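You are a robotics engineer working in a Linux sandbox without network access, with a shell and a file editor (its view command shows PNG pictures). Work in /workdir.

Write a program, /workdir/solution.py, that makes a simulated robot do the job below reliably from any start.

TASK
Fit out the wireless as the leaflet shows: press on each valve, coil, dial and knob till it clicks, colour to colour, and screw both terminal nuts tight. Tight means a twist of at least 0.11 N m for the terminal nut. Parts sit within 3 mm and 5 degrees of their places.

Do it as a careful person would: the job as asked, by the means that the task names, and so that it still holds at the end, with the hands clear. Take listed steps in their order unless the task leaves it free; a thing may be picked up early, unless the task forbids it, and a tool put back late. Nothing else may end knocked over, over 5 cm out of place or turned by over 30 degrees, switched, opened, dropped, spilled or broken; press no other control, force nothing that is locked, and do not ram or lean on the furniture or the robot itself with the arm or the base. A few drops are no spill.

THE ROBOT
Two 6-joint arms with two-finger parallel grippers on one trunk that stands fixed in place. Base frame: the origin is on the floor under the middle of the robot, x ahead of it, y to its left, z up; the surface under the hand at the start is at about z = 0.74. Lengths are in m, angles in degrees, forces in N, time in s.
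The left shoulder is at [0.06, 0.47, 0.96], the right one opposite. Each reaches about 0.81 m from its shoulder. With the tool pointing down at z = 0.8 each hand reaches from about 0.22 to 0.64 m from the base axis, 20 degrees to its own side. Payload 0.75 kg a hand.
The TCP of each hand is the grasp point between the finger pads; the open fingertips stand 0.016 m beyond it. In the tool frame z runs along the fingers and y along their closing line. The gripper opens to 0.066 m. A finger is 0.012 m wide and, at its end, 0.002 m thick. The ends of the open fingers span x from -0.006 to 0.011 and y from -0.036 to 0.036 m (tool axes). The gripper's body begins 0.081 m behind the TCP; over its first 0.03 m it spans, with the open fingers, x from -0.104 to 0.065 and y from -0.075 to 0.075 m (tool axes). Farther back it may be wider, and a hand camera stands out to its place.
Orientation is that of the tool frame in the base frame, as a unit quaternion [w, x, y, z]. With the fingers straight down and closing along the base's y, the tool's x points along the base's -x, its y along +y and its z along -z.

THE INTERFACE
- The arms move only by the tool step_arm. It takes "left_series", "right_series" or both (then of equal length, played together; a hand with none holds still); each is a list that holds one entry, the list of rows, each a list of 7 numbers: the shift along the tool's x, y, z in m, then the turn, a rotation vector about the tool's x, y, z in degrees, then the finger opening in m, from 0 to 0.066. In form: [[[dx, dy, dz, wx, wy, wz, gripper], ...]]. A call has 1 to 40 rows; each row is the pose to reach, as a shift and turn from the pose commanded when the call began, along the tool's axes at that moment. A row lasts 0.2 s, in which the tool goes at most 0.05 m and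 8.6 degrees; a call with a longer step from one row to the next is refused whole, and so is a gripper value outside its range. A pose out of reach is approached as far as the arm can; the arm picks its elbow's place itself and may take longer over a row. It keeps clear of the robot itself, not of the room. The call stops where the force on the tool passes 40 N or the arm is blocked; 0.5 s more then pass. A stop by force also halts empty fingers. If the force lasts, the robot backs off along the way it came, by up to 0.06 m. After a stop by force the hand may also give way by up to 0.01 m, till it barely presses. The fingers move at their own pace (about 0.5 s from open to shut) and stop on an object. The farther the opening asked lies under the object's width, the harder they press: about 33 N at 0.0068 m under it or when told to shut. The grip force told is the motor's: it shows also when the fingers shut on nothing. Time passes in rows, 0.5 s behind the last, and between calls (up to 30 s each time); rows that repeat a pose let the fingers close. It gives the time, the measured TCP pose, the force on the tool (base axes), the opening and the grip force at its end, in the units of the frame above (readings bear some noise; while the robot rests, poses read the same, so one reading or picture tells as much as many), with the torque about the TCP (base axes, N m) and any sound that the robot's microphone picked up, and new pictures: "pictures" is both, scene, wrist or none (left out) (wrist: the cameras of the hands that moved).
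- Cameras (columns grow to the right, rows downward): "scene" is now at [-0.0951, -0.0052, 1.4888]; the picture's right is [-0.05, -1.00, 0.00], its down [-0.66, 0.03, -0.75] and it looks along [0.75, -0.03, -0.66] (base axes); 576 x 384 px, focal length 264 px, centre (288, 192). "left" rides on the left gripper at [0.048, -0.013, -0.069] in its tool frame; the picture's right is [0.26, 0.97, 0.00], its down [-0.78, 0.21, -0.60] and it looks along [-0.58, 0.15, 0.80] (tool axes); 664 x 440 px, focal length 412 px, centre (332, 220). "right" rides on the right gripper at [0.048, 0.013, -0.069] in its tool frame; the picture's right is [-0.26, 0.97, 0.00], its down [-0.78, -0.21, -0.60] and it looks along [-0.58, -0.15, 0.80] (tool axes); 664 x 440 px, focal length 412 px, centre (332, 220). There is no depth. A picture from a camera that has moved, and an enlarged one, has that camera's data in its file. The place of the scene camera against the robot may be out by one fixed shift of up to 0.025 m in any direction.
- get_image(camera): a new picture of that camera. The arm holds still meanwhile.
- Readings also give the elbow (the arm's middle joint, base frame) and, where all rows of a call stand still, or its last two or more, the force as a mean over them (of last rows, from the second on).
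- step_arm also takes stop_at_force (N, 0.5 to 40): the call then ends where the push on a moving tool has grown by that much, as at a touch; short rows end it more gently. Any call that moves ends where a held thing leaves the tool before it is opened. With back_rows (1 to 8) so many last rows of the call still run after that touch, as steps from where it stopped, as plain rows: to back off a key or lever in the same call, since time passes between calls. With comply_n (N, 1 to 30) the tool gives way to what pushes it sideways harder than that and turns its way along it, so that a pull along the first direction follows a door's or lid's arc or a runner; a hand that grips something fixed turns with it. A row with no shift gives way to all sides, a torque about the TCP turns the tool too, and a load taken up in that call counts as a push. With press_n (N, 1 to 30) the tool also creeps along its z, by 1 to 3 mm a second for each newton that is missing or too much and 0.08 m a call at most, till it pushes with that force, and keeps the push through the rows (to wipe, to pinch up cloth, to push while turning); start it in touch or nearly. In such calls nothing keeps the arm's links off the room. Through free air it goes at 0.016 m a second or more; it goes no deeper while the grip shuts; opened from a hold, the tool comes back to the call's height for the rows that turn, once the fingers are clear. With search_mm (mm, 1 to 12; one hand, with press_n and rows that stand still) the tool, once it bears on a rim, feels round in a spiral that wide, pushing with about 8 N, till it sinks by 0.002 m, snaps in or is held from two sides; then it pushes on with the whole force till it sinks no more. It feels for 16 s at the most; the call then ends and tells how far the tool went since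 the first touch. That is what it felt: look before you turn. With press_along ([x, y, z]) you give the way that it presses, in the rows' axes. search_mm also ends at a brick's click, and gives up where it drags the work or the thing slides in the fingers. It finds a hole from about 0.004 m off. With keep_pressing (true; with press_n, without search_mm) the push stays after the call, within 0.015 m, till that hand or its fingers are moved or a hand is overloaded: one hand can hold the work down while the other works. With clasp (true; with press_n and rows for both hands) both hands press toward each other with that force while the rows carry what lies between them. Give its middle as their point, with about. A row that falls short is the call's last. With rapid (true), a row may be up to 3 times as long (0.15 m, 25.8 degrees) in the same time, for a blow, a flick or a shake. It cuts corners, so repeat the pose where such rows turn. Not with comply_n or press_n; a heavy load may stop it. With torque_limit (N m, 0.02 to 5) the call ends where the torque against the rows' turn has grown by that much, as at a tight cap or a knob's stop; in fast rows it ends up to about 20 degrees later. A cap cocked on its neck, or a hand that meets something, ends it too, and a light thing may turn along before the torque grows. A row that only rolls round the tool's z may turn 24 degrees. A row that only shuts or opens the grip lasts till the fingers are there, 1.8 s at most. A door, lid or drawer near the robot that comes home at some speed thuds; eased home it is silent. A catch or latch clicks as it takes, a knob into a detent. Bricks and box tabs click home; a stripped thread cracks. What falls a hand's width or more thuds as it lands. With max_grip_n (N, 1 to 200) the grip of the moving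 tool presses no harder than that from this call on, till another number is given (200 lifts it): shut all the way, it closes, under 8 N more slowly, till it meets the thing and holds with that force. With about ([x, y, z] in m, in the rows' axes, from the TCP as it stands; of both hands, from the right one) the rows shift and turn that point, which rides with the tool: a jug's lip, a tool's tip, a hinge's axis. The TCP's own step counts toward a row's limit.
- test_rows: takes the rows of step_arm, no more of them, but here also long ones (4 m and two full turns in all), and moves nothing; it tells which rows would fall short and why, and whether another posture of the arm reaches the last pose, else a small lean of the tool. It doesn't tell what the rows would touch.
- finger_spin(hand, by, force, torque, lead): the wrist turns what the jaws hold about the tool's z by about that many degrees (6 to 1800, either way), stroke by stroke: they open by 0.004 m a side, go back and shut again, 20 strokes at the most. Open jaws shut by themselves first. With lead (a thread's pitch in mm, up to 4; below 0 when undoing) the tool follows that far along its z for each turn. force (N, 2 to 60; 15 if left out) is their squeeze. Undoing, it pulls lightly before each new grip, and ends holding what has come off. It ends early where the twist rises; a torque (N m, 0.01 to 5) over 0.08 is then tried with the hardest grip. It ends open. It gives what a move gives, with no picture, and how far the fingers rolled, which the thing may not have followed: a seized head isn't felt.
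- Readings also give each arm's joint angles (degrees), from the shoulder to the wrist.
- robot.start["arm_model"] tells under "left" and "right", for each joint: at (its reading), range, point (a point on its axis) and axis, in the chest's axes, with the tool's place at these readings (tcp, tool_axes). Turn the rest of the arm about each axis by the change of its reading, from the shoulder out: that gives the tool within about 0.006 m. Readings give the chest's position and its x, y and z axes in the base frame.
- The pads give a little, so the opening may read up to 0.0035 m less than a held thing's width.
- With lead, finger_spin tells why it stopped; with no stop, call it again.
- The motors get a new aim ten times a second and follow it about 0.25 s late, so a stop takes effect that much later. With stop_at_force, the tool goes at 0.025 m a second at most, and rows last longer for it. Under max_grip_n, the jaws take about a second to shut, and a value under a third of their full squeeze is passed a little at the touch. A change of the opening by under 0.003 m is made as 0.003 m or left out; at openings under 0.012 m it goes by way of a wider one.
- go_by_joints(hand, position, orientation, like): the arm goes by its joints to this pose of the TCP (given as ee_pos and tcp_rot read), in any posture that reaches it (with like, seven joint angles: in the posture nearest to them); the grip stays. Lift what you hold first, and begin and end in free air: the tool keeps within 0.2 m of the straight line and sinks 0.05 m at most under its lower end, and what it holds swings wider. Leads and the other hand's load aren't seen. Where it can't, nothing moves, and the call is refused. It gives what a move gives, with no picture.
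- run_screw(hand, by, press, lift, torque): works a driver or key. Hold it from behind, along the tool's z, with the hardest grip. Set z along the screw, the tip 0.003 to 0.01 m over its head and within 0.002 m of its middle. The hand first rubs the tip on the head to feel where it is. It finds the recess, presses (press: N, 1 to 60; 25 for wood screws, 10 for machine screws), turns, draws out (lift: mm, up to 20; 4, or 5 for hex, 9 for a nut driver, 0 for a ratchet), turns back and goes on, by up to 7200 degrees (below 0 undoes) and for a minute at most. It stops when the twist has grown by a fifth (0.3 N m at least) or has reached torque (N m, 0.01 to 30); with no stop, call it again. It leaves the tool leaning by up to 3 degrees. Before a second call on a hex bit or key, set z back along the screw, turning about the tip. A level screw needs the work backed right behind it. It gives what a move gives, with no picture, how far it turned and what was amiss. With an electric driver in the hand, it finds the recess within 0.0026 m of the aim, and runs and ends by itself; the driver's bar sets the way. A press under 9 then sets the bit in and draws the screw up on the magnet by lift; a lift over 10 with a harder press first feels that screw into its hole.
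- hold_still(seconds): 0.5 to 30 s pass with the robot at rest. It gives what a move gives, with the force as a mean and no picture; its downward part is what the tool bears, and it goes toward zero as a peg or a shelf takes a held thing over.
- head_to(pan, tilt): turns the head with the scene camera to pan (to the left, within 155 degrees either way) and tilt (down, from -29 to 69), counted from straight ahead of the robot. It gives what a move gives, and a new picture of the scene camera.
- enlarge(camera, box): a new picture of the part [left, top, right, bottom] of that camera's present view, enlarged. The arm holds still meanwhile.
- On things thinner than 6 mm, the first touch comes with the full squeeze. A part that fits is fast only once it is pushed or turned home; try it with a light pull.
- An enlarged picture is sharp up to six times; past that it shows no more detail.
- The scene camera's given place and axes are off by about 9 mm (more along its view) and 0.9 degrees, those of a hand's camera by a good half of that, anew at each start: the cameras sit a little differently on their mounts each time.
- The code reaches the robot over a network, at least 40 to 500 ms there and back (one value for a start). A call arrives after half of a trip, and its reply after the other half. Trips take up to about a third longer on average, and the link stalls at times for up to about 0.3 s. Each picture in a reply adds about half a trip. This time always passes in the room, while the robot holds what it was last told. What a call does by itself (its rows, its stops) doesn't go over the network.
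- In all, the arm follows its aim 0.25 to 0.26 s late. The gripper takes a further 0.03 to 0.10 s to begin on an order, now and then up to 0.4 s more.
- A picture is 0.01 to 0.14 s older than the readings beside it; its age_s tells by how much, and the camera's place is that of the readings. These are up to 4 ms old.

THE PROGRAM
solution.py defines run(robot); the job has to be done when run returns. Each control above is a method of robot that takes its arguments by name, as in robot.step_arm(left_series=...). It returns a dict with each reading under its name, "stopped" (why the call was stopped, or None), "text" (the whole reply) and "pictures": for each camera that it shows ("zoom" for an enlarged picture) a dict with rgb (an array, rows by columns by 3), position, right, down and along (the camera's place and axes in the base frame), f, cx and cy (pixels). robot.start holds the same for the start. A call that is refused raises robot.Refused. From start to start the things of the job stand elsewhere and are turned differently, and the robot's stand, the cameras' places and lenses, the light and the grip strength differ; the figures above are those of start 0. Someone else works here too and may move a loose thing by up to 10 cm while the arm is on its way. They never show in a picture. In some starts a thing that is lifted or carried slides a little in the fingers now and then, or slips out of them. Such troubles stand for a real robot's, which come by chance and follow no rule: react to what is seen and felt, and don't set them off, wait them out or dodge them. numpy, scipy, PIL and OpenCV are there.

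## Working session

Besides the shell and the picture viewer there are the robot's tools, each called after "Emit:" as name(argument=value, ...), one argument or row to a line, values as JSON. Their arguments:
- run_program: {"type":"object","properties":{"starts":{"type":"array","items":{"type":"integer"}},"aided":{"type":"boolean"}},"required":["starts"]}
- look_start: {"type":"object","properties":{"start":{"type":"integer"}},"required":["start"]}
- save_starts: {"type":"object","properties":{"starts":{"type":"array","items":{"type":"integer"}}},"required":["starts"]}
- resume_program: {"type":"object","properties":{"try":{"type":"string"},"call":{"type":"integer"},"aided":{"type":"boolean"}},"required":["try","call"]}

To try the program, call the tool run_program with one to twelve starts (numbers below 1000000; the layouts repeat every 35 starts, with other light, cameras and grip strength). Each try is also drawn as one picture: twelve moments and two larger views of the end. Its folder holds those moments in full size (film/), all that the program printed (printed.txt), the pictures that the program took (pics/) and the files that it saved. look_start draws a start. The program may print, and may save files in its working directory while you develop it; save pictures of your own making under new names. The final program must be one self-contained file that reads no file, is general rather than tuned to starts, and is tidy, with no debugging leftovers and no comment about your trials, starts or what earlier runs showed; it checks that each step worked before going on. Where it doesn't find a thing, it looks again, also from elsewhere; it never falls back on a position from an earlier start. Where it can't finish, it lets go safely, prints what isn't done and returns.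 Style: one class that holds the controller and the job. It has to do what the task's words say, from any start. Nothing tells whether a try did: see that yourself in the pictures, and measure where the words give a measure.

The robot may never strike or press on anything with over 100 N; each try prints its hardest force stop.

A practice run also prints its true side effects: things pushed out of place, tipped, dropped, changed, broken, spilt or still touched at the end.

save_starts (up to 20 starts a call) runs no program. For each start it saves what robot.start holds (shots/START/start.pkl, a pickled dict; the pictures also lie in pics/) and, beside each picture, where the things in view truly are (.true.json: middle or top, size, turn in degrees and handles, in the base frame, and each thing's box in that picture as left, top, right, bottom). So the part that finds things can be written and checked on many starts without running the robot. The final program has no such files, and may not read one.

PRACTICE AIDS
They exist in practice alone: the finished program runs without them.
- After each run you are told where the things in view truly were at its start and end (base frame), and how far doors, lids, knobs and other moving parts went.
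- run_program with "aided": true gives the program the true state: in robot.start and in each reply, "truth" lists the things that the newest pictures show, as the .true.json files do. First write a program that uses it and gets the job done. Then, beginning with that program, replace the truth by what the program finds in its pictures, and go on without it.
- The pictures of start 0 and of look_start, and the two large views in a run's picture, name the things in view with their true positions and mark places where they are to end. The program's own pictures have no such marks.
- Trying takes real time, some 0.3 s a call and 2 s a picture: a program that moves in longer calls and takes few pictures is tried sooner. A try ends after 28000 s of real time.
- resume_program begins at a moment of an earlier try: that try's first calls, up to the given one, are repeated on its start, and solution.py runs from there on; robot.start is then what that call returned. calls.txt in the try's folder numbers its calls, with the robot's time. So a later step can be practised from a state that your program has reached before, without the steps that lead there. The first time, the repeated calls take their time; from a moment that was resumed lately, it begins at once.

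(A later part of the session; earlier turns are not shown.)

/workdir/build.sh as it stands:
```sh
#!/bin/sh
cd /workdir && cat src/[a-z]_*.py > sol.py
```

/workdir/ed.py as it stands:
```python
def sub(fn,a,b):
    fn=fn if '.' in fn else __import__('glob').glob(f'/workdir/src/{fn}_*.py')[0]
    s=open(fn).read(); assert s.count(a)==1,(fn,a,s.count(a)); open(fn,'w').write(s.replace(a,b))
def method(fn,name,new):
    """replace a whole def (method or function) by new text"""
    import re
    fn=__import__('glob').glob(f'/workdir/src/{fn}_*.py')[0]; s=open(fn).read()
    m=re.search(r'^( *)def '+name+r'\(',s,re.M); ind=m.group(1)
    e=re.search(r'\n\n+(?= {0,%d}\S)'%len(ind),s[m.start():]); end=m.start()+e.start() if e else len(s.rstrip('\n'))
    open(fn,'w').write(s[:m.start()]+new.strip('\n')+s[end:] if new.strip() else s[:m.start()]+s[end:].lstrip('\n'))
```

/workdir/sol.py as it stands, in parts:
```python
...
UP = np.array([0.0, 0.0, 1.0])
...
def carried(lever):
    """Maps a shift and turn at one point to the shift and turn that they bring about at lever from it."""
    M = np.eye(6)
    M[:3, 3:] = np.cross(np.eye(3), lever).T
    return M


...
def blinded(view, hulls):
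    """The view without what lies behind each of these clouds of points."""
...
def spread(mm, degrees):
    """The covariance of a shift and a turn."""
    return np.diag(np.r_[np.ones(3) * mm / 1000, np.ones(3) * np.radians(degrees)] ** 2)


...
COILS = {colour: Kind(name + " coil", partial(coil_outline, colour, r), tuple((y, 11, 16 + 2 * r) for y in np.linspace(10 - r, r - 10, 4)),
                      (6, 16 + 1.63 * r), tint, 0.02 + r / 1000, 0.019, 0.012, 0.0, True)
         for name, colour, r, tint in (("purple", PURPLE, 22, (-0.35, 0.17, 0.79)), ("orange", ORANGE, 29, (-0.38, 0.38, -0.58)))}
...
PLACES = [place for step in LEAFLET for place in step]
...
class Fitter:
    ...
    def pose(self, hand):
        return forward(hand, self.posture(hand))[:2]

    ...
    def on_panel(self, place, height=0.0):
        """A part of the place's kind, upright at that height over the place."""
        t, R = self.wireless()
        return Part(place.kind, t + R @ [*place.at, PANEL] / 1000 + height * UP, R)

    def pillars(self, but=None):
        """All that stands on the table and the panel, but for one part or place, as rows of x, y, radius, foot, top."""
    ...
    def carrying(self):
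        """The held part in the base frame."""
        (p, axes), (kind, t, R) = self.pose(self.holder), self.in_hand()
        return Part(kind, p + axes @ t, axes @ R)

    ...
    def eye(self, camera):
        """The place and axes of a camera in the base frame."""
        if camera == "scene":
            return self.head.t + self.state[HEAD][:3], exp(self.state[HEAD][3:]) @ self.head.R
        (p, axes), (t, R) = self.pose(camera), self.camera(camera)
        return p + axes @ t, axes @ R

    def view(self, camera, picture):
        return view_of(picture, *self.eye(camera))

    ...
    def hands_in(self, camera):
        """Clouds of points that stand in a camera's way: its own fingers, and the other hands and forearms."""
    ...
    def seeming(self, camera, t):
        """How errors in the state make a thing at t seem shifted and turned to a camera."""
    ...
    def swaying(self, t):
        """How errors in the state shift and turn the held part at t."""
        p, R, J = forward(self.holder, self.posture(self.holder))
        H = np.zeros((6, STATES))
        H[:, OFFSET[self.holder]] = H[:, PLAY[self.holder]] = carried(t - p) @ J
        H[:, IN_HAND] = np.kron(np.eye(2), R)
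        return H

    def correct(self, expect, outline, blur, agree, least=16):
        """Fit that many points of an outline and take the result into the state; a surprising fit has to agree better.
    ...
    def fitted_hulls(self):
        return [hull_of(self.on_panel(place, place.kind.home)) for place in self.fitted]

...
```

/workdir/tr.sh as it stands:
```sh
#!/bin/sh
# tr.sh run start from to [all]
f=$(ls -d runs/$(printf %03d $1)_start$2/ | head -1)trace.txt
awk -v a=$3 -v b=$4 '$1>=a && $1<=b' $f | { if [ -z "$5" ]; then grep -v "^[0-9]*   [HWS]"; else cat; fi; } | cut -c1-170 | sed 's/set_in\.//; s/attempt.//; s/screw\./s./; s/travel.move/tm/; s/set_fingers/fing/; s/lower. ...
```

```bash
cd /workdir; python - <<'EOF'
from ed import *
method('e','see_held','''
    def see_held(self, camera, picture):
        """Fit the held part to a picture, but for what has sunk into a socket; a hand's own camera sees too little of a coil's block."""
        def expect():
            (_, t, R), view = self.carrying(), self.view(camera, picture)
            across = self.pose(self.holder)[1][:, 1]
            hulls = [hull for hull in self.hands_in(camera) if ((hull - t) @ across * ((view.t - t) @ across)).max() > 0]
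            hulls += [hull for hull in self.fitted_hulls() if (hull.mean(0) - t)[:2] @ (view.t - t)[:2] > 0]
            return blinded(view, [] if own else hulls), t, R, self.seeming(camera, t) + self.swaying(t)

        def outline(eye):
            table = kind.outline(eye)
            return table[table[:, 2] > (17 if own and kind in COILS.values() else sunk * 1000 + 2)]

        (kind, foot, _), own = self.carrying(), camera == self.holder
        rims = [self.on_panel(place, kind.meets).t - foot for place in PLACES if place.kind is kind and kind.tall]
        sunk, top = max((rim[2] for rim in rims if np.linalg.norm(rim) < 0.025), default=-1), kind.pillars[0][2]
        lever, ray = carried(-top / 2000 * UP), np.r_[foot - self.eye(camera)[0], 0, 0, 0]
        blur = lever @ spread(0.2, 0.8 if own else 70 / top) @ lever.T + np.outer(ray, ray) * (0.015 if own else 0.5 / top) ** 2
        return self.correct(expect, outline, blur, 0.5 if own else 0.54)
''')
EOF
./build.sh; grep -h "STOP" runs/040_start118/trace.txt runs/040_start120/trace.txt | grep -v "torque\|twist" | cut -c1-250 | head; ./tr.sh 40 105 292 300 all;  ./tr.sh 40 105 350 368 all; for a in "106 324" "118 395" "119 425"; do set -- $a; ./tr.sh 40 $1 $(($2-2)) $2 all | grep S3;  ./tr.sh 40 $1 $(($2-12)) $(($2+45)) | grep PLAN; done
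```

```text
100 STOP ['finish', 'screw', 'roll'] stopped in row 9 (right hand): the force on the tool passed its limit at 40 N (the readings are from after the stop); the commanded pose is now the measured one
803 STOP ['fit', 'set_in', 'feel'] stopped in row 3 (right hand): it sank and bears again, or is held from two sides; the commanded pose is now the measured one
71 STOP ['fit', 'set_in', 'feel'] stopped in row 3 (left hand): the force on the tool passed its limit at 40 N (the readings are from after the stop); the commanded pose is now the measured one
292 r finish.s.fing 3 F [-3.9 -2. -1.5] Tz 0.01 w 0.0435 
292 TIGHT
293 r park_both.park.tm 14 F [8.7 1.3 1.2] Tz -0.01 w 0.0435 
293 PLAN 2 knob left lean 51 cost 5 [386.7 114.2 740.8] [622.8 6.5 796.5]
294 l finish.take.inspect.tm 11 F [-4.6 6.7 3.6] Tz -0.05 w 0.066 
296 l finish.take.reach_for.tm 9 F [-4.3 5.7 6. ] Tz -0.07 w 0.041 
297 l finish.take.pick_up.move 4 F [-4.6 4. 7.1] Tz 0.09 w 0.041 
298 S3 knob 0.31 [-5.4 -4. 7.6]
298 MISHAP RuntimeError the knob is no longer where it was
298 PREPARE again
299 l prepare.withdraw.move 15 F [1.4 -1.3 -8. ] Tz -0.07 w 0.041 
300 l prepare.withdraw.park.tm 12 F [-8. 1.8 -4.2] Tz 0.0 w 0.041 
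350 l finish.move 8 F [-10.9 9.9 2.8] Tz -0.01 w 0.0241 off [-1. 0. 24.6] tilt 0.2 
351 l finish.ln 3 F [-19.8 13.8 2.3] Tz -0.03 w 0.0241 off [0.2 0.4 21.9] tilt 0.6 
352 W left 0.76/233 [-0.3 0. -0.1] [-0. -0. -0.]
352 H left 0.75/82 [-0.2 -0.1 -0.2] [0.1 0.7 0. ]
353 W right 0.65/214 [0. -0.2 0.2] [-0. 0. 0.1]
353 H right 0.70/20 [-10.2 -6.8 5.9] [-1.4 -4.4 -0.1]
353 LOOK [0.5 0.4 22.2] tilt 0.7 true [0.5 0.6 21. ] tilt 1
354 l finish.ln 3 F [-20.1 14.7 2.9] Tz 0.0 w 0.0241 off [2. -0.7 17.6] tilt 0.6 
355 l finish.ln 5 F [-14.6 13.2 0.5] Tz 0.02 w 0.0241 off [0.1 -2.2 20.2] tilt 1.1 
356 l finish.ln 3 F [12. -11.5 -0.3] Tz -0.02 w 0.0241 off [1.2 0.3 18.9] tilt 1.3 
357 l finish.ln 3 F [13.9 -10.9 -1.5] Tz -0.01 w 0.0241 off [-0. -0.4 17.8] tilt 1.4 
358 l finish.feel 3 F [-13.3 11.3 1.5] Tz 0.02 w 0.0233 off [4.7 -3.6 5.5] tilt 3.2 
358 STOP ['fit', 'set_in', 'feel'] stopped in row 3 (left hand): it sank and bears again, or is held from two sides; the commanded pose is now the measured one
359 W left 0.76/116 [0.5 -0. 0.2] [-0.1 -0.2 -0.2]
359 H left NONE
360 W right 0.70/154 [0.2 -0.1 0. ] [0. -0. 0.1]
360 H right NONE
361 W scene 0.74/96 [1.9 -0.2 -1.6] [0. -0.3 -0.1]
362 W left 0.76/119 [-0. 0.1 -0.1] [-0. 0. -0.1]
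362 H left NONE
363 W right 0.69/155 [0.1 -0.2 -0.1] [-0. -0. 0.2]
363 H right NONE
364 W scene 0.74/96 [0.7 0. -0.7] [-0.1 -0.1 -0.1]
365 W left 0.75/119 [-0.1 0.1 0. ] [-0. 0.1 -0. ]
365 H left NONE
366 W right 0.69/156 [-0.5 -0.1 0.2] [0.1 0.1 0.2]
366 H right NONE
367 W scene 0.70/96 [0.6 0.2 -0.3] [-0.1 -0.1 -0.2]
367 MISHAP RuntimeError the knob and its place are not both to be seen
367 PREPARE again
368 l prepare.withdraw.move 11 F [0. -0.5 -5.9] Tz -0.02 w 0.0233 
324 S3 knob 0.02 [5.6 -3.6 5.9]
319 PLAN 3 knob right lean 42 cost 2 [425.5 -331.4 737.9] [600.6 -62.5 796.5]
348 PLAN 3 knob right lean 36 cost 2 [368.8 -212.1 738.4] [600.5 -62.6 796.5]
395 S3 knob 0.05 [6.3 -7.2 4. ]
390 PLAN 4 knob right lean 30 cost 1 [401. -301.8 738.5] [587.2 -105.5 796.5]
413 PLAN 4 knob right lean 21 cost 3 [336. -279.5 738.3] [587.2 -105.7 796.5]
425 S3 knob 0.18 [-1.5 -3.8 8. ]
420 PLAN 4 knob right lean 39 cost 1 [482.2 -342.7 741.9] [618.4 -117.5 796.5]
443 PLAN 4 knob right lean 33 cost 2 [536.2 -299.7 738.9] [618.7 -117.4 796.5]
```

```bash
cd /workdir; ./tr.sh 40 105 316 350 all | cut -c1-125; ./tr.sh 40 118 92 104; ./tr.sh 40 120 48 76 all | grep -v " W "
```

```text
316 l finish.take.pick_up.nudge 4 F [-4.7 4.8 5. ] Tz -0.09 w 0.041 
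317 S3 knob 0.61 [0.7 -0.1 0.2]
318 l finish.take.pick_up.nudge 3 F [-3.9 5.1 5.8] Tz -0.06 w 0.041 
319 l finish.take.pick_up.close_on.fing 3 F [-4.6 2.8 6.9] Tz 0.09 w 0.0241 
320 l finish.take.pick_up.move 4 F [6.7 -6.9 -10.2] Tz 0.07 w 0.0241 
321 H left 0.76/82 [-0.7 0.6 0.1] [-0.2 -0.1 0. ]
322 l finish.tm 13 F [-18. 13.3 1.8] Tz -0.01 w 0.0241 off [0.4 3.4 35.3] tilt 0.3 
323 r finish.watch.tm 15 F [-12.8 -5.4 0.3] Tz 0.08 w 0.0656 
324 W left 0.79/290 [-0.3 -0. 0.5] [-0. 0.1 0. ]
324 H left 0.76/82 [0. -0. 0.1] [-0.1 -0.1 0. ]
325 W right 0.80/273 [-1.6 -0.7 0.1] [0.1 0.4 0.2]
325 H right 0.75/43 [0.9 1.2 -0.5] [1.4 -2.2 -0. ]
325 LOOK [1.7 3.4 35.6] tilt 0.1 true [1.5 3.6 35. ] tilt 0
326 l finish.move 4 F [2.7 -0.7 4.2] Tz -0.03 w 0.0241 off [0.8 0.2 24.7] tilt 0.2 
327 l finish.ln 2 F [3.4 -2.4 4.5] Tz 0.02 w 0.0241 off [-0.2 0.7 21. ] tilt 0.2 
328 W left 0.77/232 [0.1 0.1 -0.1] [-0. -0. -0.1]
328 H left 0.78/82 [0.1 -0.1 0. ] [0. 0.1 0. ]
329 W right 0.81/269 [0.6 0.5 0.8] [0.1 -0. -0. ]
329 H right 0.79/44 [-0. 0.3 -0.3] [0.4 -1. -0. ]
329 LOOK [-0.5 0.6 21.2] tilt 0.3 true [-0.5 1.6 21. ] tilt 1
330 l finish.ln 2 F [-17.7 15.7 2.5] Tz 0.05 w 0.0241 off [-0.7 -0.8 19. ] tilt 0.5 
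331 l finish.ln 3 F [-18.6 14.4 2.3] Tz -0.01 w 0.0241 off [-0.5 -0.6 17.5] tilt 0.7 
332 l finish.ln 2 F [-10.8 6.8 3.7] Tz -0.05 w 0.0241 off [-0.2 -0.6 15.5] tilt 0.6 
333 l finish.ln 2 F [-18.1 13.2 2.5] Tz -0.02 w 0.0241 off [1. 1. 13.4] tilt 0.7 
334 l finish.ln 3 F [-15. 13. 2.5] Tz 0.0 w 0.0241 off [2.9 0. 13.1] tilt 0.5 
335 l finish.ln 2 F [-2.5 2.3 3.7] Tz 0.02 w 0.0241 off [3.2 -0.4 13.1] tilt 0.4 
336 W left 0.77/145 [0.1 0. -0.2] [0. -0. -0.1]
336 H left 0.76/82 [0.6 -0.1 -0. ] [0.2 -0.3 -0. ]
337 W right 0.80/278 [0.2 0.4 0.3] [0. -0.1 0.1]
337 H right 0.81/44 [1. 1.6 -0.8] [-0.2 -1.6 -0. ]
337 LOOK [3.4 -0.3 13.4] tilt 0.5 true [3.5 0.6 13. ] tilt 1
337 SETIN knob sight False
338 r finish.watch.park.tm 14 F [8.9 1.6 1.3] Tz -0.01 w 0.0656 
339 r finish.watch.tm 13 F [-8.9 -7.8 0.9] Tz 0.0 w 0.0656 
340 l finish.move 8 F [3.7 -3.4 3.6] Tz -0.02 w 0.0241 off [-0.5 0.2 24.5] tilt 0.4 
341 l finish.ln 3 F [-3.8 3.8 4.8] Tz -0.02 w 0.0241 off [-0.7 -0. 19.6] tilt 0.5 
342 W left 0.75/200 [-0. -0. 0.4] [-0. 0.1 0.1]
342 H left 0.76/82 [0.1 -0.1 -0.1] [0.2 0.1 -0. ]
343 W right 0.65/197 [-1.2 0.1 0.1] [0.1 0.1 0.1]
343 H right 0.72/20 [-4.3 -2.4 2.5] [0.2 -0.9 -0. ]
343 LOOK [-0.8 0. 19.3] tilt 0.7 true [-0.5 0.6 19. ] tilt 1
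344 l finish.ln 3 F [-5.7 4.9 3.6] Tz 0.0 w 0.0241 off [-1.2 -0.6 15.3] tilt 0.7 
345 l finish.ln 3 F [-19.1 14.7 2.3] Tz -0.01 w 0.0241 off [1.4 2. 14.3] tilt 0.8 
346 l finish.ln 3 F [-17.6 13.6 4.3] Tz 0.01 w 0.0241 off [1.7 2.5 13.1] tilt 0.9 
347 l finish.ln 3 F [-15.7 11.9 6. ] Tz -0.01 w 0.0241 off [2.9 1.3 13.2] tilt 0.6 
348 W left 0.77/144 [0. 0.1 -0.1] [0. 0.1 -0.1]
348 H left 0.73/82 [0.2 -0.1 -0.1] [-0.2 0.2 0. ]
349 W right 0.65/184 [-0. -0.1 -0.1] [0.1 0. 0.1]
349 H right 0.73/20 [-7.8 -4.8 4.4] [-0.8 -1.9 0.1]
349 LOOK [2.9 1.3 13.6] tilt 0.2 true [3.5 1.6 13. ] tilt 1
349 SETIN knob sight False
350 l finish.move 8 F [-10.9 9.9 2.8] Tz -0.01 w 0.0241 off [-1. 0. 24.6] tilt 0.2 
92 r finish.s.grip_nut.roll 12 F [-5.3 -5.8 -3.6] Tz 0.06 w 0.0403 
93 r finish.s.grip_nut.nudge 3 F [4.9 5.5 -2.4] Tz 0.03 w 0.0403 
94 r finish.s.grip_nut.ease 3 F [17.2 14.6 -0.7] Tz -0.09 w 0.0403 
95 r finish.s.grip_nut.nudge 3 F [18.1 16.1 -2.6] Tz 0.0 w 0.0403 
96 r finish.s.grip_nut.ease 3 F [3.3 3.4 -1.7] Tz -0.01 w 0.0403 
97 r finish.s.grip_nut.nudge 4 F [-18.5 -17.4 -0.3] Tz 0.07 w 0.0403 
98 r finish.s.grip_nut.ease 3 F [7.6 7.1 -2.6] Tz 0.05 w 0.0403 
99 r finish.s.grip_nut.fing 3 F [13.4 11.9 0. ] Tz -0.09 w 0.024 
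100 r finish.s.roll 12 F [13.8 13.4 4.4] Tz -0.04 w 0.0223 
100 STOP ['finish', 'screw', 'roll'] stopped in row 9 (right hand): the force on the tool passed its limit at 40 N (the readings are from after the stop); the commanded p
101 r finish.s.grip_nut.fing 3 F [-14.2 -12.6 -0.9] Tz 0.03 w 0.0403 
102 r finish.s.grip_nut.roll 3 F [10. 10.6 1. ] Tz -0.08 w 0.0403 
104 r finish.s.grip_nut.nudge 6 F [-9.1 -7.4 1. ] Tz 0.07 w 0.0403 
48 H left 0.70/108 [-0.6 0.6 0.2] [-0.1 -0.1 -0. ]
49 H right 0.78/46 [1.7 1.8 -0.9] [3.8 -1.9 -0. ]
49 LOOK [0.5 1.9 18.7] tilt 0.7 true [0.1 2.2 18. ] tilt 1
50 l finish.ln 3 F [-8. 10.9 4.2] Tz 0.05 w 0.0244 off [1.5 1.3 17. ] tilt 0.7 
51 l finish.ln 3 F [-14.6 16.8 5.9] Tz 0.01 w 0.0244 off [1.9 0.9 16.9] tilt 0.5 
52 l finish.ln 3 F [-13.4 16.2 7.5] Tz 0.03 w 0.0244 off [2.8 -0.6 17. ] tilt 0.2 
53 H left 0.73/108 [-1.1 0.9 0.5] [-0.4 0.1 -0. ]
54 H right 0.81/45 [1.8 1.9 -1. ] [4. -2.4 -0. ]
54 LOOK [2.6 -0.5 17. ] tilt 0.2 true [2.1 -0.8 17. ] tilt 1
54 SETIN terminal_nut sight False
55 r finish.watch.park.tm 11 F [1.2 0. -6.7] Tz 0.02 w 0.0659 
56 r finish.watch.tm 16 F [-10.8 -2.8 0.5] Tz 0.09 w 0.0659 
57 l finish.move 8 F [3.3 -2.8 2.6] Tz 0.02 w 0.0244 off [0.5 2.2 27.6] tilt 0.3 
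58 l finish.ln 3 F [-16.1 19.2 2.8] Tz 0.01 w 0.0244 off [-0.8 -0. 19.3] tilt 0.9 
59 H left 0.70/108 [-1.2 1. 0.6] [-0.2 0.2 -0. ]
60 H right 0.77/72 [-0.5 -1.1 0.7] [3.9 -0.4 -0.1]
60 LOOK [-1.1 0.4 19.7] tilt 1.1 true [-0.9 0.2 19. ] tilt 2
61 l finish.ln 3 F [-16.4 21.2 3.1] Tz 0.01 w 0.0244 off [-0. -0.6 17. ] tilt 1.0 
62 l finish.ln 2 F [-14.2 18.2 4.8] Tz 0.01 w 0.0244 off [0.1 -0.7 17. ] tilt 1.0 
63 l finish.ln 3 F [-15.3 16.6 6.4] Tz -0.04 w 0.0244 off [1.9 -1.9 17.3] tilt 0.6 
64 H left 0.71/108 [-0.6 0.5 0.4] [-0.3 0. 0. ]
65 H right 0.78/72 [-1.1 -2.1 1.1] [4.1 1. -0.2]
65 LOOK [1.5 -2. 17.2] tilt 0.7 true [2.1 -2.8 17. ] tilt 1
65 SETIN terminal_nut sight False
66 l finish.move 7 F [-6.2 5.2 3. ] Tz -0.05 w 0.0244 off [-1.8 -0.6 25.8] tilt 0.6 
67 l finish.ln 2 F [-18.1 18.9 3.1] Tz -0.01 w 0.0244 off [-2. -0.2 20.5] tilt 1.0 
68 H left 0.70/108 [-0.5 0.5 0.4] [-0.2 0. 0. ]
69 H right 0.75/75 [-1. -2.2 1.2] [3.7 1.5 -0.1]
69 LOOK [-2. 0.1 20.6] tilt 1.1 true [-1.9 -0.8 20. ] tilt 2
70 l finish.ln 2 F [-17.5 19.4 3.2] Tz -0.04 w 0.0244 off [-0. 0.4 19. ] tilt 1.2 
71 l finish.feel 3 F [0.4 0.4 2.1] Tz 0.02 w 0.0244 off [0.2 0.1 10.2] tilt 1.3 
71 STOP ['fit', 'set_in', 'feel'] stopped in row 3 (left hand): the force on the tool passed its limit at 40 N (the readings are from after the stop); the commanded pose 
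72 H left 0.67/108 [-0.7 0.9 0.6] [-1.2 -1.5 0. ]
73 H right 0.77/73 [-1.2 -2.9 1.5] [3.8 0.9 -0.1]
73 LOOK [-0.5 0.3 10.3] tilt 0.3 true [0.1 0.2 10. ] tilt 0
73 SETIN terminal_nut feel True
74 l finish.let_go.ease 3 F [-2.9 1.5 -1.1] Tz -0.02 w 0.0244 off [-0.6 -0. 11.5] tilt 0.3 
75 l finish.let_go.fing 3 F [4.4 -4.4 -2.9] Tz -0.02 w 0.0343 off [-0. -1.3 13.1] tilt 0.8 
75 FITTED terminal nut
76 r finish.park_both.park.tm 16 F [9.7 1.6 1.5] Tz 0.04 w 0.0659 
```

```bash
cd /workdir; ./build.sh; wc -l sol.py; ls
```

```text
1717 sol.py
D.pkl
FS.pkl
H33.pkl
H35.pkl
LAB.pkl
M.pkl
M10.pkl
S.pkl
S10.pkl
V.pkl
__pycache__
ba.py
ba2.py
build.sh
c1.py
core.py
dev.py
dev2.py
devsol.py
drop.py
dv.py
e1.py
ed.py
f1.py
f2.py
f3.py
f4.py
fc.py
fd.py
fe.py
fp.py
fs.py
fu.py
fv.py
fw.py
fx.py
g1.py
g2.py
g3.py
g4.py
g5.py
g6.py
g7.py
geo.py
hb.py
hf.py
hs.py
hv.py
jump.py
k1.py
k2.py
k3.py
k4.py
k5.py
k6.py
k7.py
kin.py
lay.py
lb.py
le.py
lg.py
looks.pkl
lv.py
mont.py
o1.txt
o2.txt
off.py
p1.py
p2.py
pics
ps.py
q1.py
q10.py
q2.py
q3.py
q4.py
q5.py
q6.py
q7.py
q8.py
q9.py
r1.py
r2.py
rr.sh
runs
safe_034.py
sh.py
shapes.py
shots
sight.py
sol.py
solution.py
src
src_029
src_030
src_035
src_036
src_039
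st.py
start0
sv.py
t1.py
t10.py
t11.py
t12.py
t13.py
t14.py
t15.py
t2.py
t3.py
t4.py
t5.py
t6.py
t7.py
t8.py
t9.py
tr.sh
u1.py
u2.py
u3.py
u4.py
u5.py
v
vis.py
w1.py
w2.py
w3.py
w4.py
w5.py
w6.py
xp.py
```

```bash
cd /workdir; cat src/a_arm.py src/b_vis.py
```

```text
"""Fits out the valve wireless in the leaflet's order: nuts, knobs, dials, coils, valves.

Everything is found by fitting outlines to the edges in the pictures. A Kalman filter keeps track of the
arms' joint errors, the hand cameras, the wireless and the part in the hand. Lengths are in metres and
angles in radians, but outlines, pillars and places on the wireless are drawn in millimetres.
"""
from collections import namedtuple
from functools import partial
from itertools import combinations

import cv2
import numpy as np
from scipy.optimize import linear_sum_assignment
from scipy.spatial.distance import cdist
from scipy.spatial.transform import Rotation

# ---------------------------------------------------------------- the arms

TABLE = 0.74
UP = np.array([0.0, 0.0, 1.0])
SIDE = {"left": 1, "right": -1}
OTHER = {"left": "right", "right": "left"}
SHOULDER = {hand: np.array([0.06, 0.47 * side, 0.96]) for hand, side in SIDE.items()}
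UPPER_ARM, FOREARM, HAND = np.array([0.05955, 0.0, 0.3]), 0.3, 0.19974
STRAIGHTEST, LOWEST = np.radians(21), np.radians(68.7)
JOINT_ENDS = np.radians([[-170, -100, 0, -172, -100, -172], [170, 80, 170, 172, 122, 172]])
STIFFNESS = np.degrees([2.5, 3.1, 2.8, 0.7, 1.15, np.inf])
SAG = np.radians([0.0, 0.4, 1.9, 0.0, 0.0, 0.0])
LEVEL_MOVES = np.array([[1, 0, 0], [0, 1, 0], [0, 0, 1], [0, 0, 0], [0, -1, -1], [0, 0, 0.0]])
ROLL = np.eye(6)[5]
WIDEST = 0.066


def turn(axis, angle):
    c, s = np.cos(angle), np.sin(angle)
    i, j = (axis + 1) % 3, (axis + 2) % 3
    R = np.eye(3)
    R[i, i] = R[j, j] = c
    R[j, i], R[i, j] = s, -s
    return R


def exp(v):
    return cv2.Rodrigues(np.array(v, float))[0]


def log(R):
    return Rotation.from_matrix(R).as_rotvec()


def azimuth(v):
    return np.arctan2(v[1], v[0])


def half_turns_off(angle):
    """The angle less the nearest whole number of half turns."""
    return (angle + np.pi / 2) % np.pi - np.pi / 2


def tool_axes(heading, lean):
    """A tool frame that points down, leaning by lean towards heading, with the camera below."""
    return turn(2, heading) @ turn(1, np.pi - lean)


def way_up(R):
    """The way up along the pads of a tool with these axes."""
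    return UP - R[2, 1] * R[:, 1]


def forward(hand, q):
    """TCP position, tool axes and the 6 x 6 Jacobian at joint angles q."""
    p, R, axes, points = SHOULDER[hand], np.eye(3), [], []
    links = (None, UPPER_ARM, FOREARM * UP, None, None, HAND * UP)
    for axis, angle, link in zip((2, 1, 1, 2, 1, 2), q, links):
        R = R @ turn(axis, angle)
        axes.append(R[:, axis])
        points.append(p)
        if link is not None:
            p = p + R @ link
    return p, R, np.r_[np.cross(axes, p - np.array(points)).T, np.transpose(axes)]


def carried(lever):
    """Maps a shift and turn at one point to the shift and turn that they bring about at lever from it."""
    M = np.eye(6)
    M[:3, 3:] = np.cross(np.eye(3), lever).T
    return M


def stretch(hand, p, R):
    """How far the wrist is from the shoulder at a tool pose."""
    return np.linalg.norm(p - HAND * R[:, 2] - SHOULDER[hand])


def joint_step(A, miss, q, damping):
    """The least-squares step of the joints that leaves the elbow bent."""
    N, pull = A.T @ A + damping * np.eye(A.shape[1]), A.T @ miss
    if q[2] + np.linalg.solve(N, pull)[2] < STRAIGHTEST:
        N[2, 2] += 1e3
        pull[2] += 1e3 * (STRAIGHTEST - q[2])
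    step = np.linalg.solve(N, pull)
    return step / max(1.0, np.abs(step).max() / 0.2)


def seed(hand, p, R):
    """Closed-form joint angles for a tool pose, with the elbow up and the forearm rolled as little as may be."""
    w = p - HAND * R[:, 2] - SHOULDER[hand]
    a, b, crook = np.linalg.norm(UPPER_ARM), FOREARM, np.arctan2(UPPER_ARM[0], UPPER_ARM[2])
    bend = np.arccos(np.clip((w @ w - a * a - b * b) / (2 * a * b), -1, 0.98))
    raised = np.arctan2(np.hypot(w[0], w[1]), w[2]) - np.arctan2(b * np.sin(bend), a + b * np.cos(bend))
    M = (turn(2, azimuth(w)) @ turn(1, raised + bend)).T @ R
    side = 1.0 if M[0, 2] >= 0 else -1.0
    roll = azimuth(side * M[:, 2]) * min(1.0, np.hypot(M[0, 2], M[1, 2]) / 0.1)
    pitch = side * np.arccos(np.clip(M[2, 2], -1, 1))
    M = (turn(2, roll) @ turn(1, pitch)).T @ M
    return np.array([azimuth(w), raised - crook, bend + crook, roll, pitch, azimuth(M[:, 0])])


def inverse(hand, p, R, tip=np.zeros(3), firm=1.0, near=None):
    """Joint angles that put the point tip of the tool at p and turn the tool to R.

    firm weighs the heading about the vertical, which a round part leaves nearly free.
    """
    q = seed(hand, p - R @ tip, R) if near is None else near.copy()
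    forearm_roll, up = q[3], R.T @ UP
    for _ in range(30):
        at, axes, J = forward(hand, q)
        J = carried(axes @ tip) @ J
        level = np.cross(axes @ up, UP)
        spin = log(R @ (exp(level) @ axes).T)[2]
        weights = np.array([1, 1, 1, 0.1, 0.1, 0.03 * firm, 0.001])
        A = np.r_[J, [np.eye(6)[3]]] * weights[:, None]
        miss = np.r_[p - at - axes @ tip, level[:2], spin, forearm_roll - q[3]] * weights
        step = joint_step(A, miss, q, 1e-7)
        q += step
        if np.abs(step).max() < 1e-5:
            break
    return q


def shifted(hand, q, p):
    """The posture q with its TCP brought to p by waist, shoulder and elbow, while the tool keeps its lean."""
    for _ in range(12):
        at, _, J = forward(hand, q)
        if np.linalg.norm(p - at) < 2e-5:
            break
        q = q + LEVEL_MOVES @ joint_step(J[:3] @ LEVEL_MOVES, p - at, q, 1e-4)
    return q


def between(hand, q0, q1, step):
    """Postures along a straight line of the TCP from q0 to q1, at most step apart."""
    (p0, R0, _), (p1, R1, _) = forward(hand, q0), forward(hand, q1)
    swing = max(np.linalg.norm(log(R1 @ R0.T)), np.abs(q1 - q0).max() * 0.7)
    n = int(max(1, np.ceil(np.linalg.norm(p1 - p0) / step), np.ceil(swing / (3.2 * step))))
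    return [shifted(hand, q0 + k * (q1 - q0), p0 + k * (p1 - p0)) for k in np.arange(1, n + 1) / n]


def sag(hand, q):
    """How far the arm's weight draws each joint from where it is told to be."""
    return -SAG * forward(hand, q)[2][2]


def friction(hand, q):
    """By how much each joint's aim has to lead it before it moves, backward and forward."""
    reach = np.linalg.norm((forward(hand, q)[0] - SHOULDER[hand])[:2])
    return np.radians([[-0.2, -1.94 * reach, -0.48, -0.15, -0.24, -0.12], [0.2, reach, 0.42, 0.15, 0.24, 0.12]])


def leading(hand, last, aim, path):
    """The aims that draw the joints along a path from the posture last, each leading its joint by the friction."""
    lead, aims = aim - last, []
    for q in path:
        low, high = friction(hand, q)
        lead = np.clip(np.clip(lead, low, high) + (q - last) * (high - low) / np.radians(0.12), low, high)
        aims.append(q + lead)
        last = q
    return aims


def lattice(xs, ys, zs):
    return np.array(np.meshgrid(xs, ys, zs)).reshape(3, -1).T


def hand_points(hand, opening):
    """Points on the skin of the hand, in the tool frame."""
    finger = [lattice(np.linspace(-1.5 - 0.37 * d, 8.3 + 0.2 * d, 3), [0.1 * d, min(2 + 0.44 * d, 36)], [16 - d])
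              for d in (0, 8, 17, 27, 38, 50, 64, 80)]
    finger = np.vstack(finger) + [0, opening * 500, 0]
    rail = lattice([-35, -13, 9, 30], np.linspace(-76, 76, 9), [-81, -112])
    camera = lattice([45, 65], -SIDE[hand] * np.array([5, 24]), [-70, -92])
    bracket = lattice([-104, -70], [-25, 0, 25], [-81, -125])
    wrist = lattice([-36, 0, 36], [-36, 0, 36], [-140, -170, -200, -235])
    return np.vstack([finger, finger * [1, -1, 1], rail, camera, bracket, wrist]) / 1000


# ---------------------------------------------------------------- fitting outlines to pictures

View = namedtuple("View", "rgb t R f c fields")
Fit = namedtuple("Fit", "t R shift weight agree count")
MOUNT = {hand: (np.array([0.0478, -0.0129 * side, -0.0693]),
                np.array([[0.2558 * side, -0.7758, -0.5767], [0.9667, 0.2055 * side, 0.1524 * side], [0.0, -0.5965, 0.8026]]))
         for hand, side in SIDE.items()}
WIDE, NARROW = (12, 8, 5, 4, 4), (5, 4, 4)
LIGHT, DARK, ANY = (0.33, 0.33, 0.33), (-0.33, -0.33, -0.33), (0, 0, 0)


def view_of(picture, t=None, R=None):
    if t is None:
        t, R = np.array(picture["position"]), np.transpose([picture["right"], picture["down"], picture["along"]])
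    U, _, V = np.linalg.svd(R)
    rgb = cv2.GaussianBlur(np.asarray(picture["rgb"], np.float32), (0, 0), 0.8)
    return View(rgb, t, U @ V, picture["f"], np.array([picture["cx"], picture["cy"]]) - 0.5, {})


def project(view, points):
    seen = (points - view.t) @ view.R
    return view.c + view.f * seen[..., :2] / np.maximum(seen[..., 2:], 1e-3)


def inside(view, pixels, margin=0):
    return ((pixels > 3 - margin) & (pixels < np.array(view.rgb.shape[1::-1]) - 4 + margin)).all(-1)


def sample(view, pixels):
    x, y = np.float32(pixels).reshape(-1, pixels.shape[-2], 2).transpose(2, 0, 1)
    return cv2.remap(view.rgb, x, y, cv2.INTER_LINEAR, borderMode=cv2.BORDER_REPLICATE).reshape(*pixels.shape[:-1], 3)


def blinded(view, hulls):
    """The view without what lies behind each of these clouds of points."""
    rgb = view.rgb.copy()
    for points in hulls:
        points = points[(points - view.t) @ view.R[:, 2] > 0.01]
        if len(points) > 2:
            cv2.fillConvexPoly(rgb, cv2.convexHull(np.int32(project(view, points))), (np.nan,) * 3)
    return view._replace(rgb=rgb, fields={})


def spread(mm, degrees):
    """The covariance of a shift and a turn."""
    return np.diag(np.r_[np.ones(3) * mm / 1000, np.ones(3) * np.radians(degrees)] ** 2)


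def edges_in(view, outline, t, R, margin=0):
    """Points, pixels, inward normals and colours of the outline of a thing at t, R, as far as the view shows it."""
    table = outline((view.t - t) @ R * 1000)
    points = t + table[:, :3] @ R.T / 1000
    pixels = project(view, points)
    along, inward = (project(view, points + table[:, k:k + 3] @ R.T * 1e-4) - pixels for k in (3, 6))
    normals = along[:, ::-1] * [-1, 1] / (np.linalg.norm(along, axis=1)[:, None] + 1e-12)
    normals *= np.sign((normals * inward).sum(1))[:, None]
    seen = inside(view, pixels, margin)
    if not margin:
        seen[seen] = np.isfinite(view.rgb[pixels[seen, 1].astype(int), pixels[seen, 0].astype(int), 0])
    return points[seen], pixels[seen], normals[seen], table[seen, 9:]


def leverage(view, points, pixels, normals, t):
    """How far each edge point goes along its normal as the thing shifts, and as it turns about t."""
    push = np.transpose([((project(view, points + e * 1e-5) - pixels) * normals).sum(1) for e in np.eye(3)]) * 1e5
    return np.c_[push, np.cross(points - t, push)]


def slope_field(view, colour, cell):
    """The ways in which a colour rises across the picture, at every cell-th pixel and within a blank border."""
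    if (colour, cell) not in view.fields:
        level = cv2.GaussianBlur(view.rgb @ np.float32(colour if any(colour) else LIGHT), (0, 0), cell * 0.7)
        slopes = np.nan_to_num(np.stack(np.gradient(level[::cell, ::cell], axis=(1, 0)), 2))
        slopes /= np.linalg.norm(slopes, axis=2)[..., None] + 5
        view.fields[colour, cell] = np.pad(slopes, [(100, 100), (100, 100), (0, 0)])
    return view.fields[colour, cell]


def vote(view, outline, t, R, doubt, reach, trials=np.zeros((1, 6))):
    """Slide the outline over the picture by up to reach pixels; gives the votes for the best shift and turn, and that."""
    cell = int(max(2, np.ceil(reach / 24)))
    r, best = int(np.ceil(reach / cell)), (0.0, np.zeros(6))
    for x in trials:
        points, pixels, normals, colours = edges_in(view, outline, t + x[:3], exp(x[3:]) @ R, r * cell)
        votes = np.zeros((2 * r + 1, 2 * r + 1), np.float32)
        corners = np.round(pixels / cell).astype(int) + 100 - r
        for (u, v), normal, colour in zip(corners, np.float32(normals), map(tuple, colours)):
            match = slope_field(view, colour, cell)[v:v + 2 * r + 1, u:u + 2 * r + 1] @ normal
            match = np.maximum(match, 0 if any(colour) else -match)
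            votes += match * match * match
        if votes.max() > best[0]:
            slide = np.array(np.unravel_index(votes.argmax(), votes.shape)[::-1]) - r
            J = leverage(view, points, pixels, normals, t + x[:3]) / cell
            best = votes.max(), x + np.linalg.solve(J.T @ J + np.linalg.inv(doubt), J.T @ (normals @ slide))
    return best


def colour_steps(view, pixels, normals, colours, span):
    """Offsets and weights of the steps in colour within span pixels to either side of each edge point."""
    k = np.arange(-span - 2, span + 3)
    profile = sample(view, pixels[:, None] + k[:, None] * normals[:, None])
    change = np.nan_to_num(profile[:, 2:] - profile[:, :-2]) / 2
    slope = np.where(colours.any(1)[:, None], (change * colours[:, None]).sum(2), np.linalg.norm(change, axis=2) / 2)
    a, b, c = slope[:, :-2], slope[:, 1:-1], slope[:, 2:]
    peak = (b > a) & (b >= c) & (b > 1.5)
    offsets = k[2:-2] + np.where(peak, 0.5 * (a - c) / np.minimum(a - 2 * b + c, -1e-6), 0)
    return offsets, peak * b**2 / (b**2 + 25) * (b / np.maximum(b.max(1, keepdims=True), 1e-3)) ** 2


def align(sights, t0, R0, doubt, start=np.zeros(6), spans=WIDE):
    """Fit a thing's pose to its edges in (view, outline) pairs; doubt is the covariance of its shift and turn."""
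    x, firm = start, np.linalg.inv(doubt)
    for span in spans:
        t, R, found = t0 + x[:3], exp(x[3:]) @ R0, []
        for view, outline in sights:
            points, pixels, normals, colours = edges_in(view, outline, t, R)
            if len(points):
                found.append((leverage(view, points, pixels, normals, t), *colour_steps(view, pixels, normals, colours, span)))
        if not found:
            return Fit(t0, R0, np.zeros(6), np.zeros((6, 6)), 0.0, 0)
        J, offsets, weights = map(np.concatenate, zip(*found))
        step = np.zeros(6)
        for width in np.geomspace(span / 2, max(span / 6, 0.9), 8):
            share = weights * np.exp(-0.5 * ((offsets - (J @ step)[:, None]) / width) ** 2)
            total = share.sum(1)
            w = total / (total + 0.15)
            weight = J.T @ (J * w[:, None]) / width**2
            pull = J.T @ (w * (share * offsets).sum(1) / (total + 1e-9)) / width**2
            step = np.linalg.solve(weight + firm, pull - firm @ x)
        x = x + step
    return Fit(t0 + x[:3], exp(x[3:]) @ R0, x, weight, w.mean(), len(w))


def locate(view, outline, t, R, doubt, least):
    """Fit a thing's pose from as far off as its doubt allows; gives None unless that many of its points fit."""
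    points, pixels, normals, _ = edges_in(view, outline, t, R)
    if len(points) < least:
        return None
    J = leverage(view, points, pixels, normals, t)
    blur = np.sqrt(((J @ doubt) * J).sum(1).mean())
    fits = [align([(view, outline)], t, R, doubt, spans=spans) for spans in (WIDE, NARROW)]
    if blur > 3:
        roll = np.r_[np.cross(view.R[:, 2], t - points.mean(0)), view.R[:, 2]]
        wide = min(4.0, 2 * np.degrees(np.sqrt(roll[3:] @ doubt[3:, 3:] @ roll[3:])) // 1.5)
        trials = np.outer(np.radians(1.5) * np.arange(-wide, wide + 1), roll)
        fits.append(align([(view, outline)], t, R, doubt, vote(view, outline, t, R, doubt, min(96, 2.5 * blur), trials)[1], WIDE[1:]))
    fits = [fit for fit in fits if fit.count >= least and fit.shift @ np.linalg.solve(doubt, fit.shift) < max(12, fit.count / 4)]
    return max(fits, key=lambda fit: fit.agree * fit.count**0.25, default=None)
```

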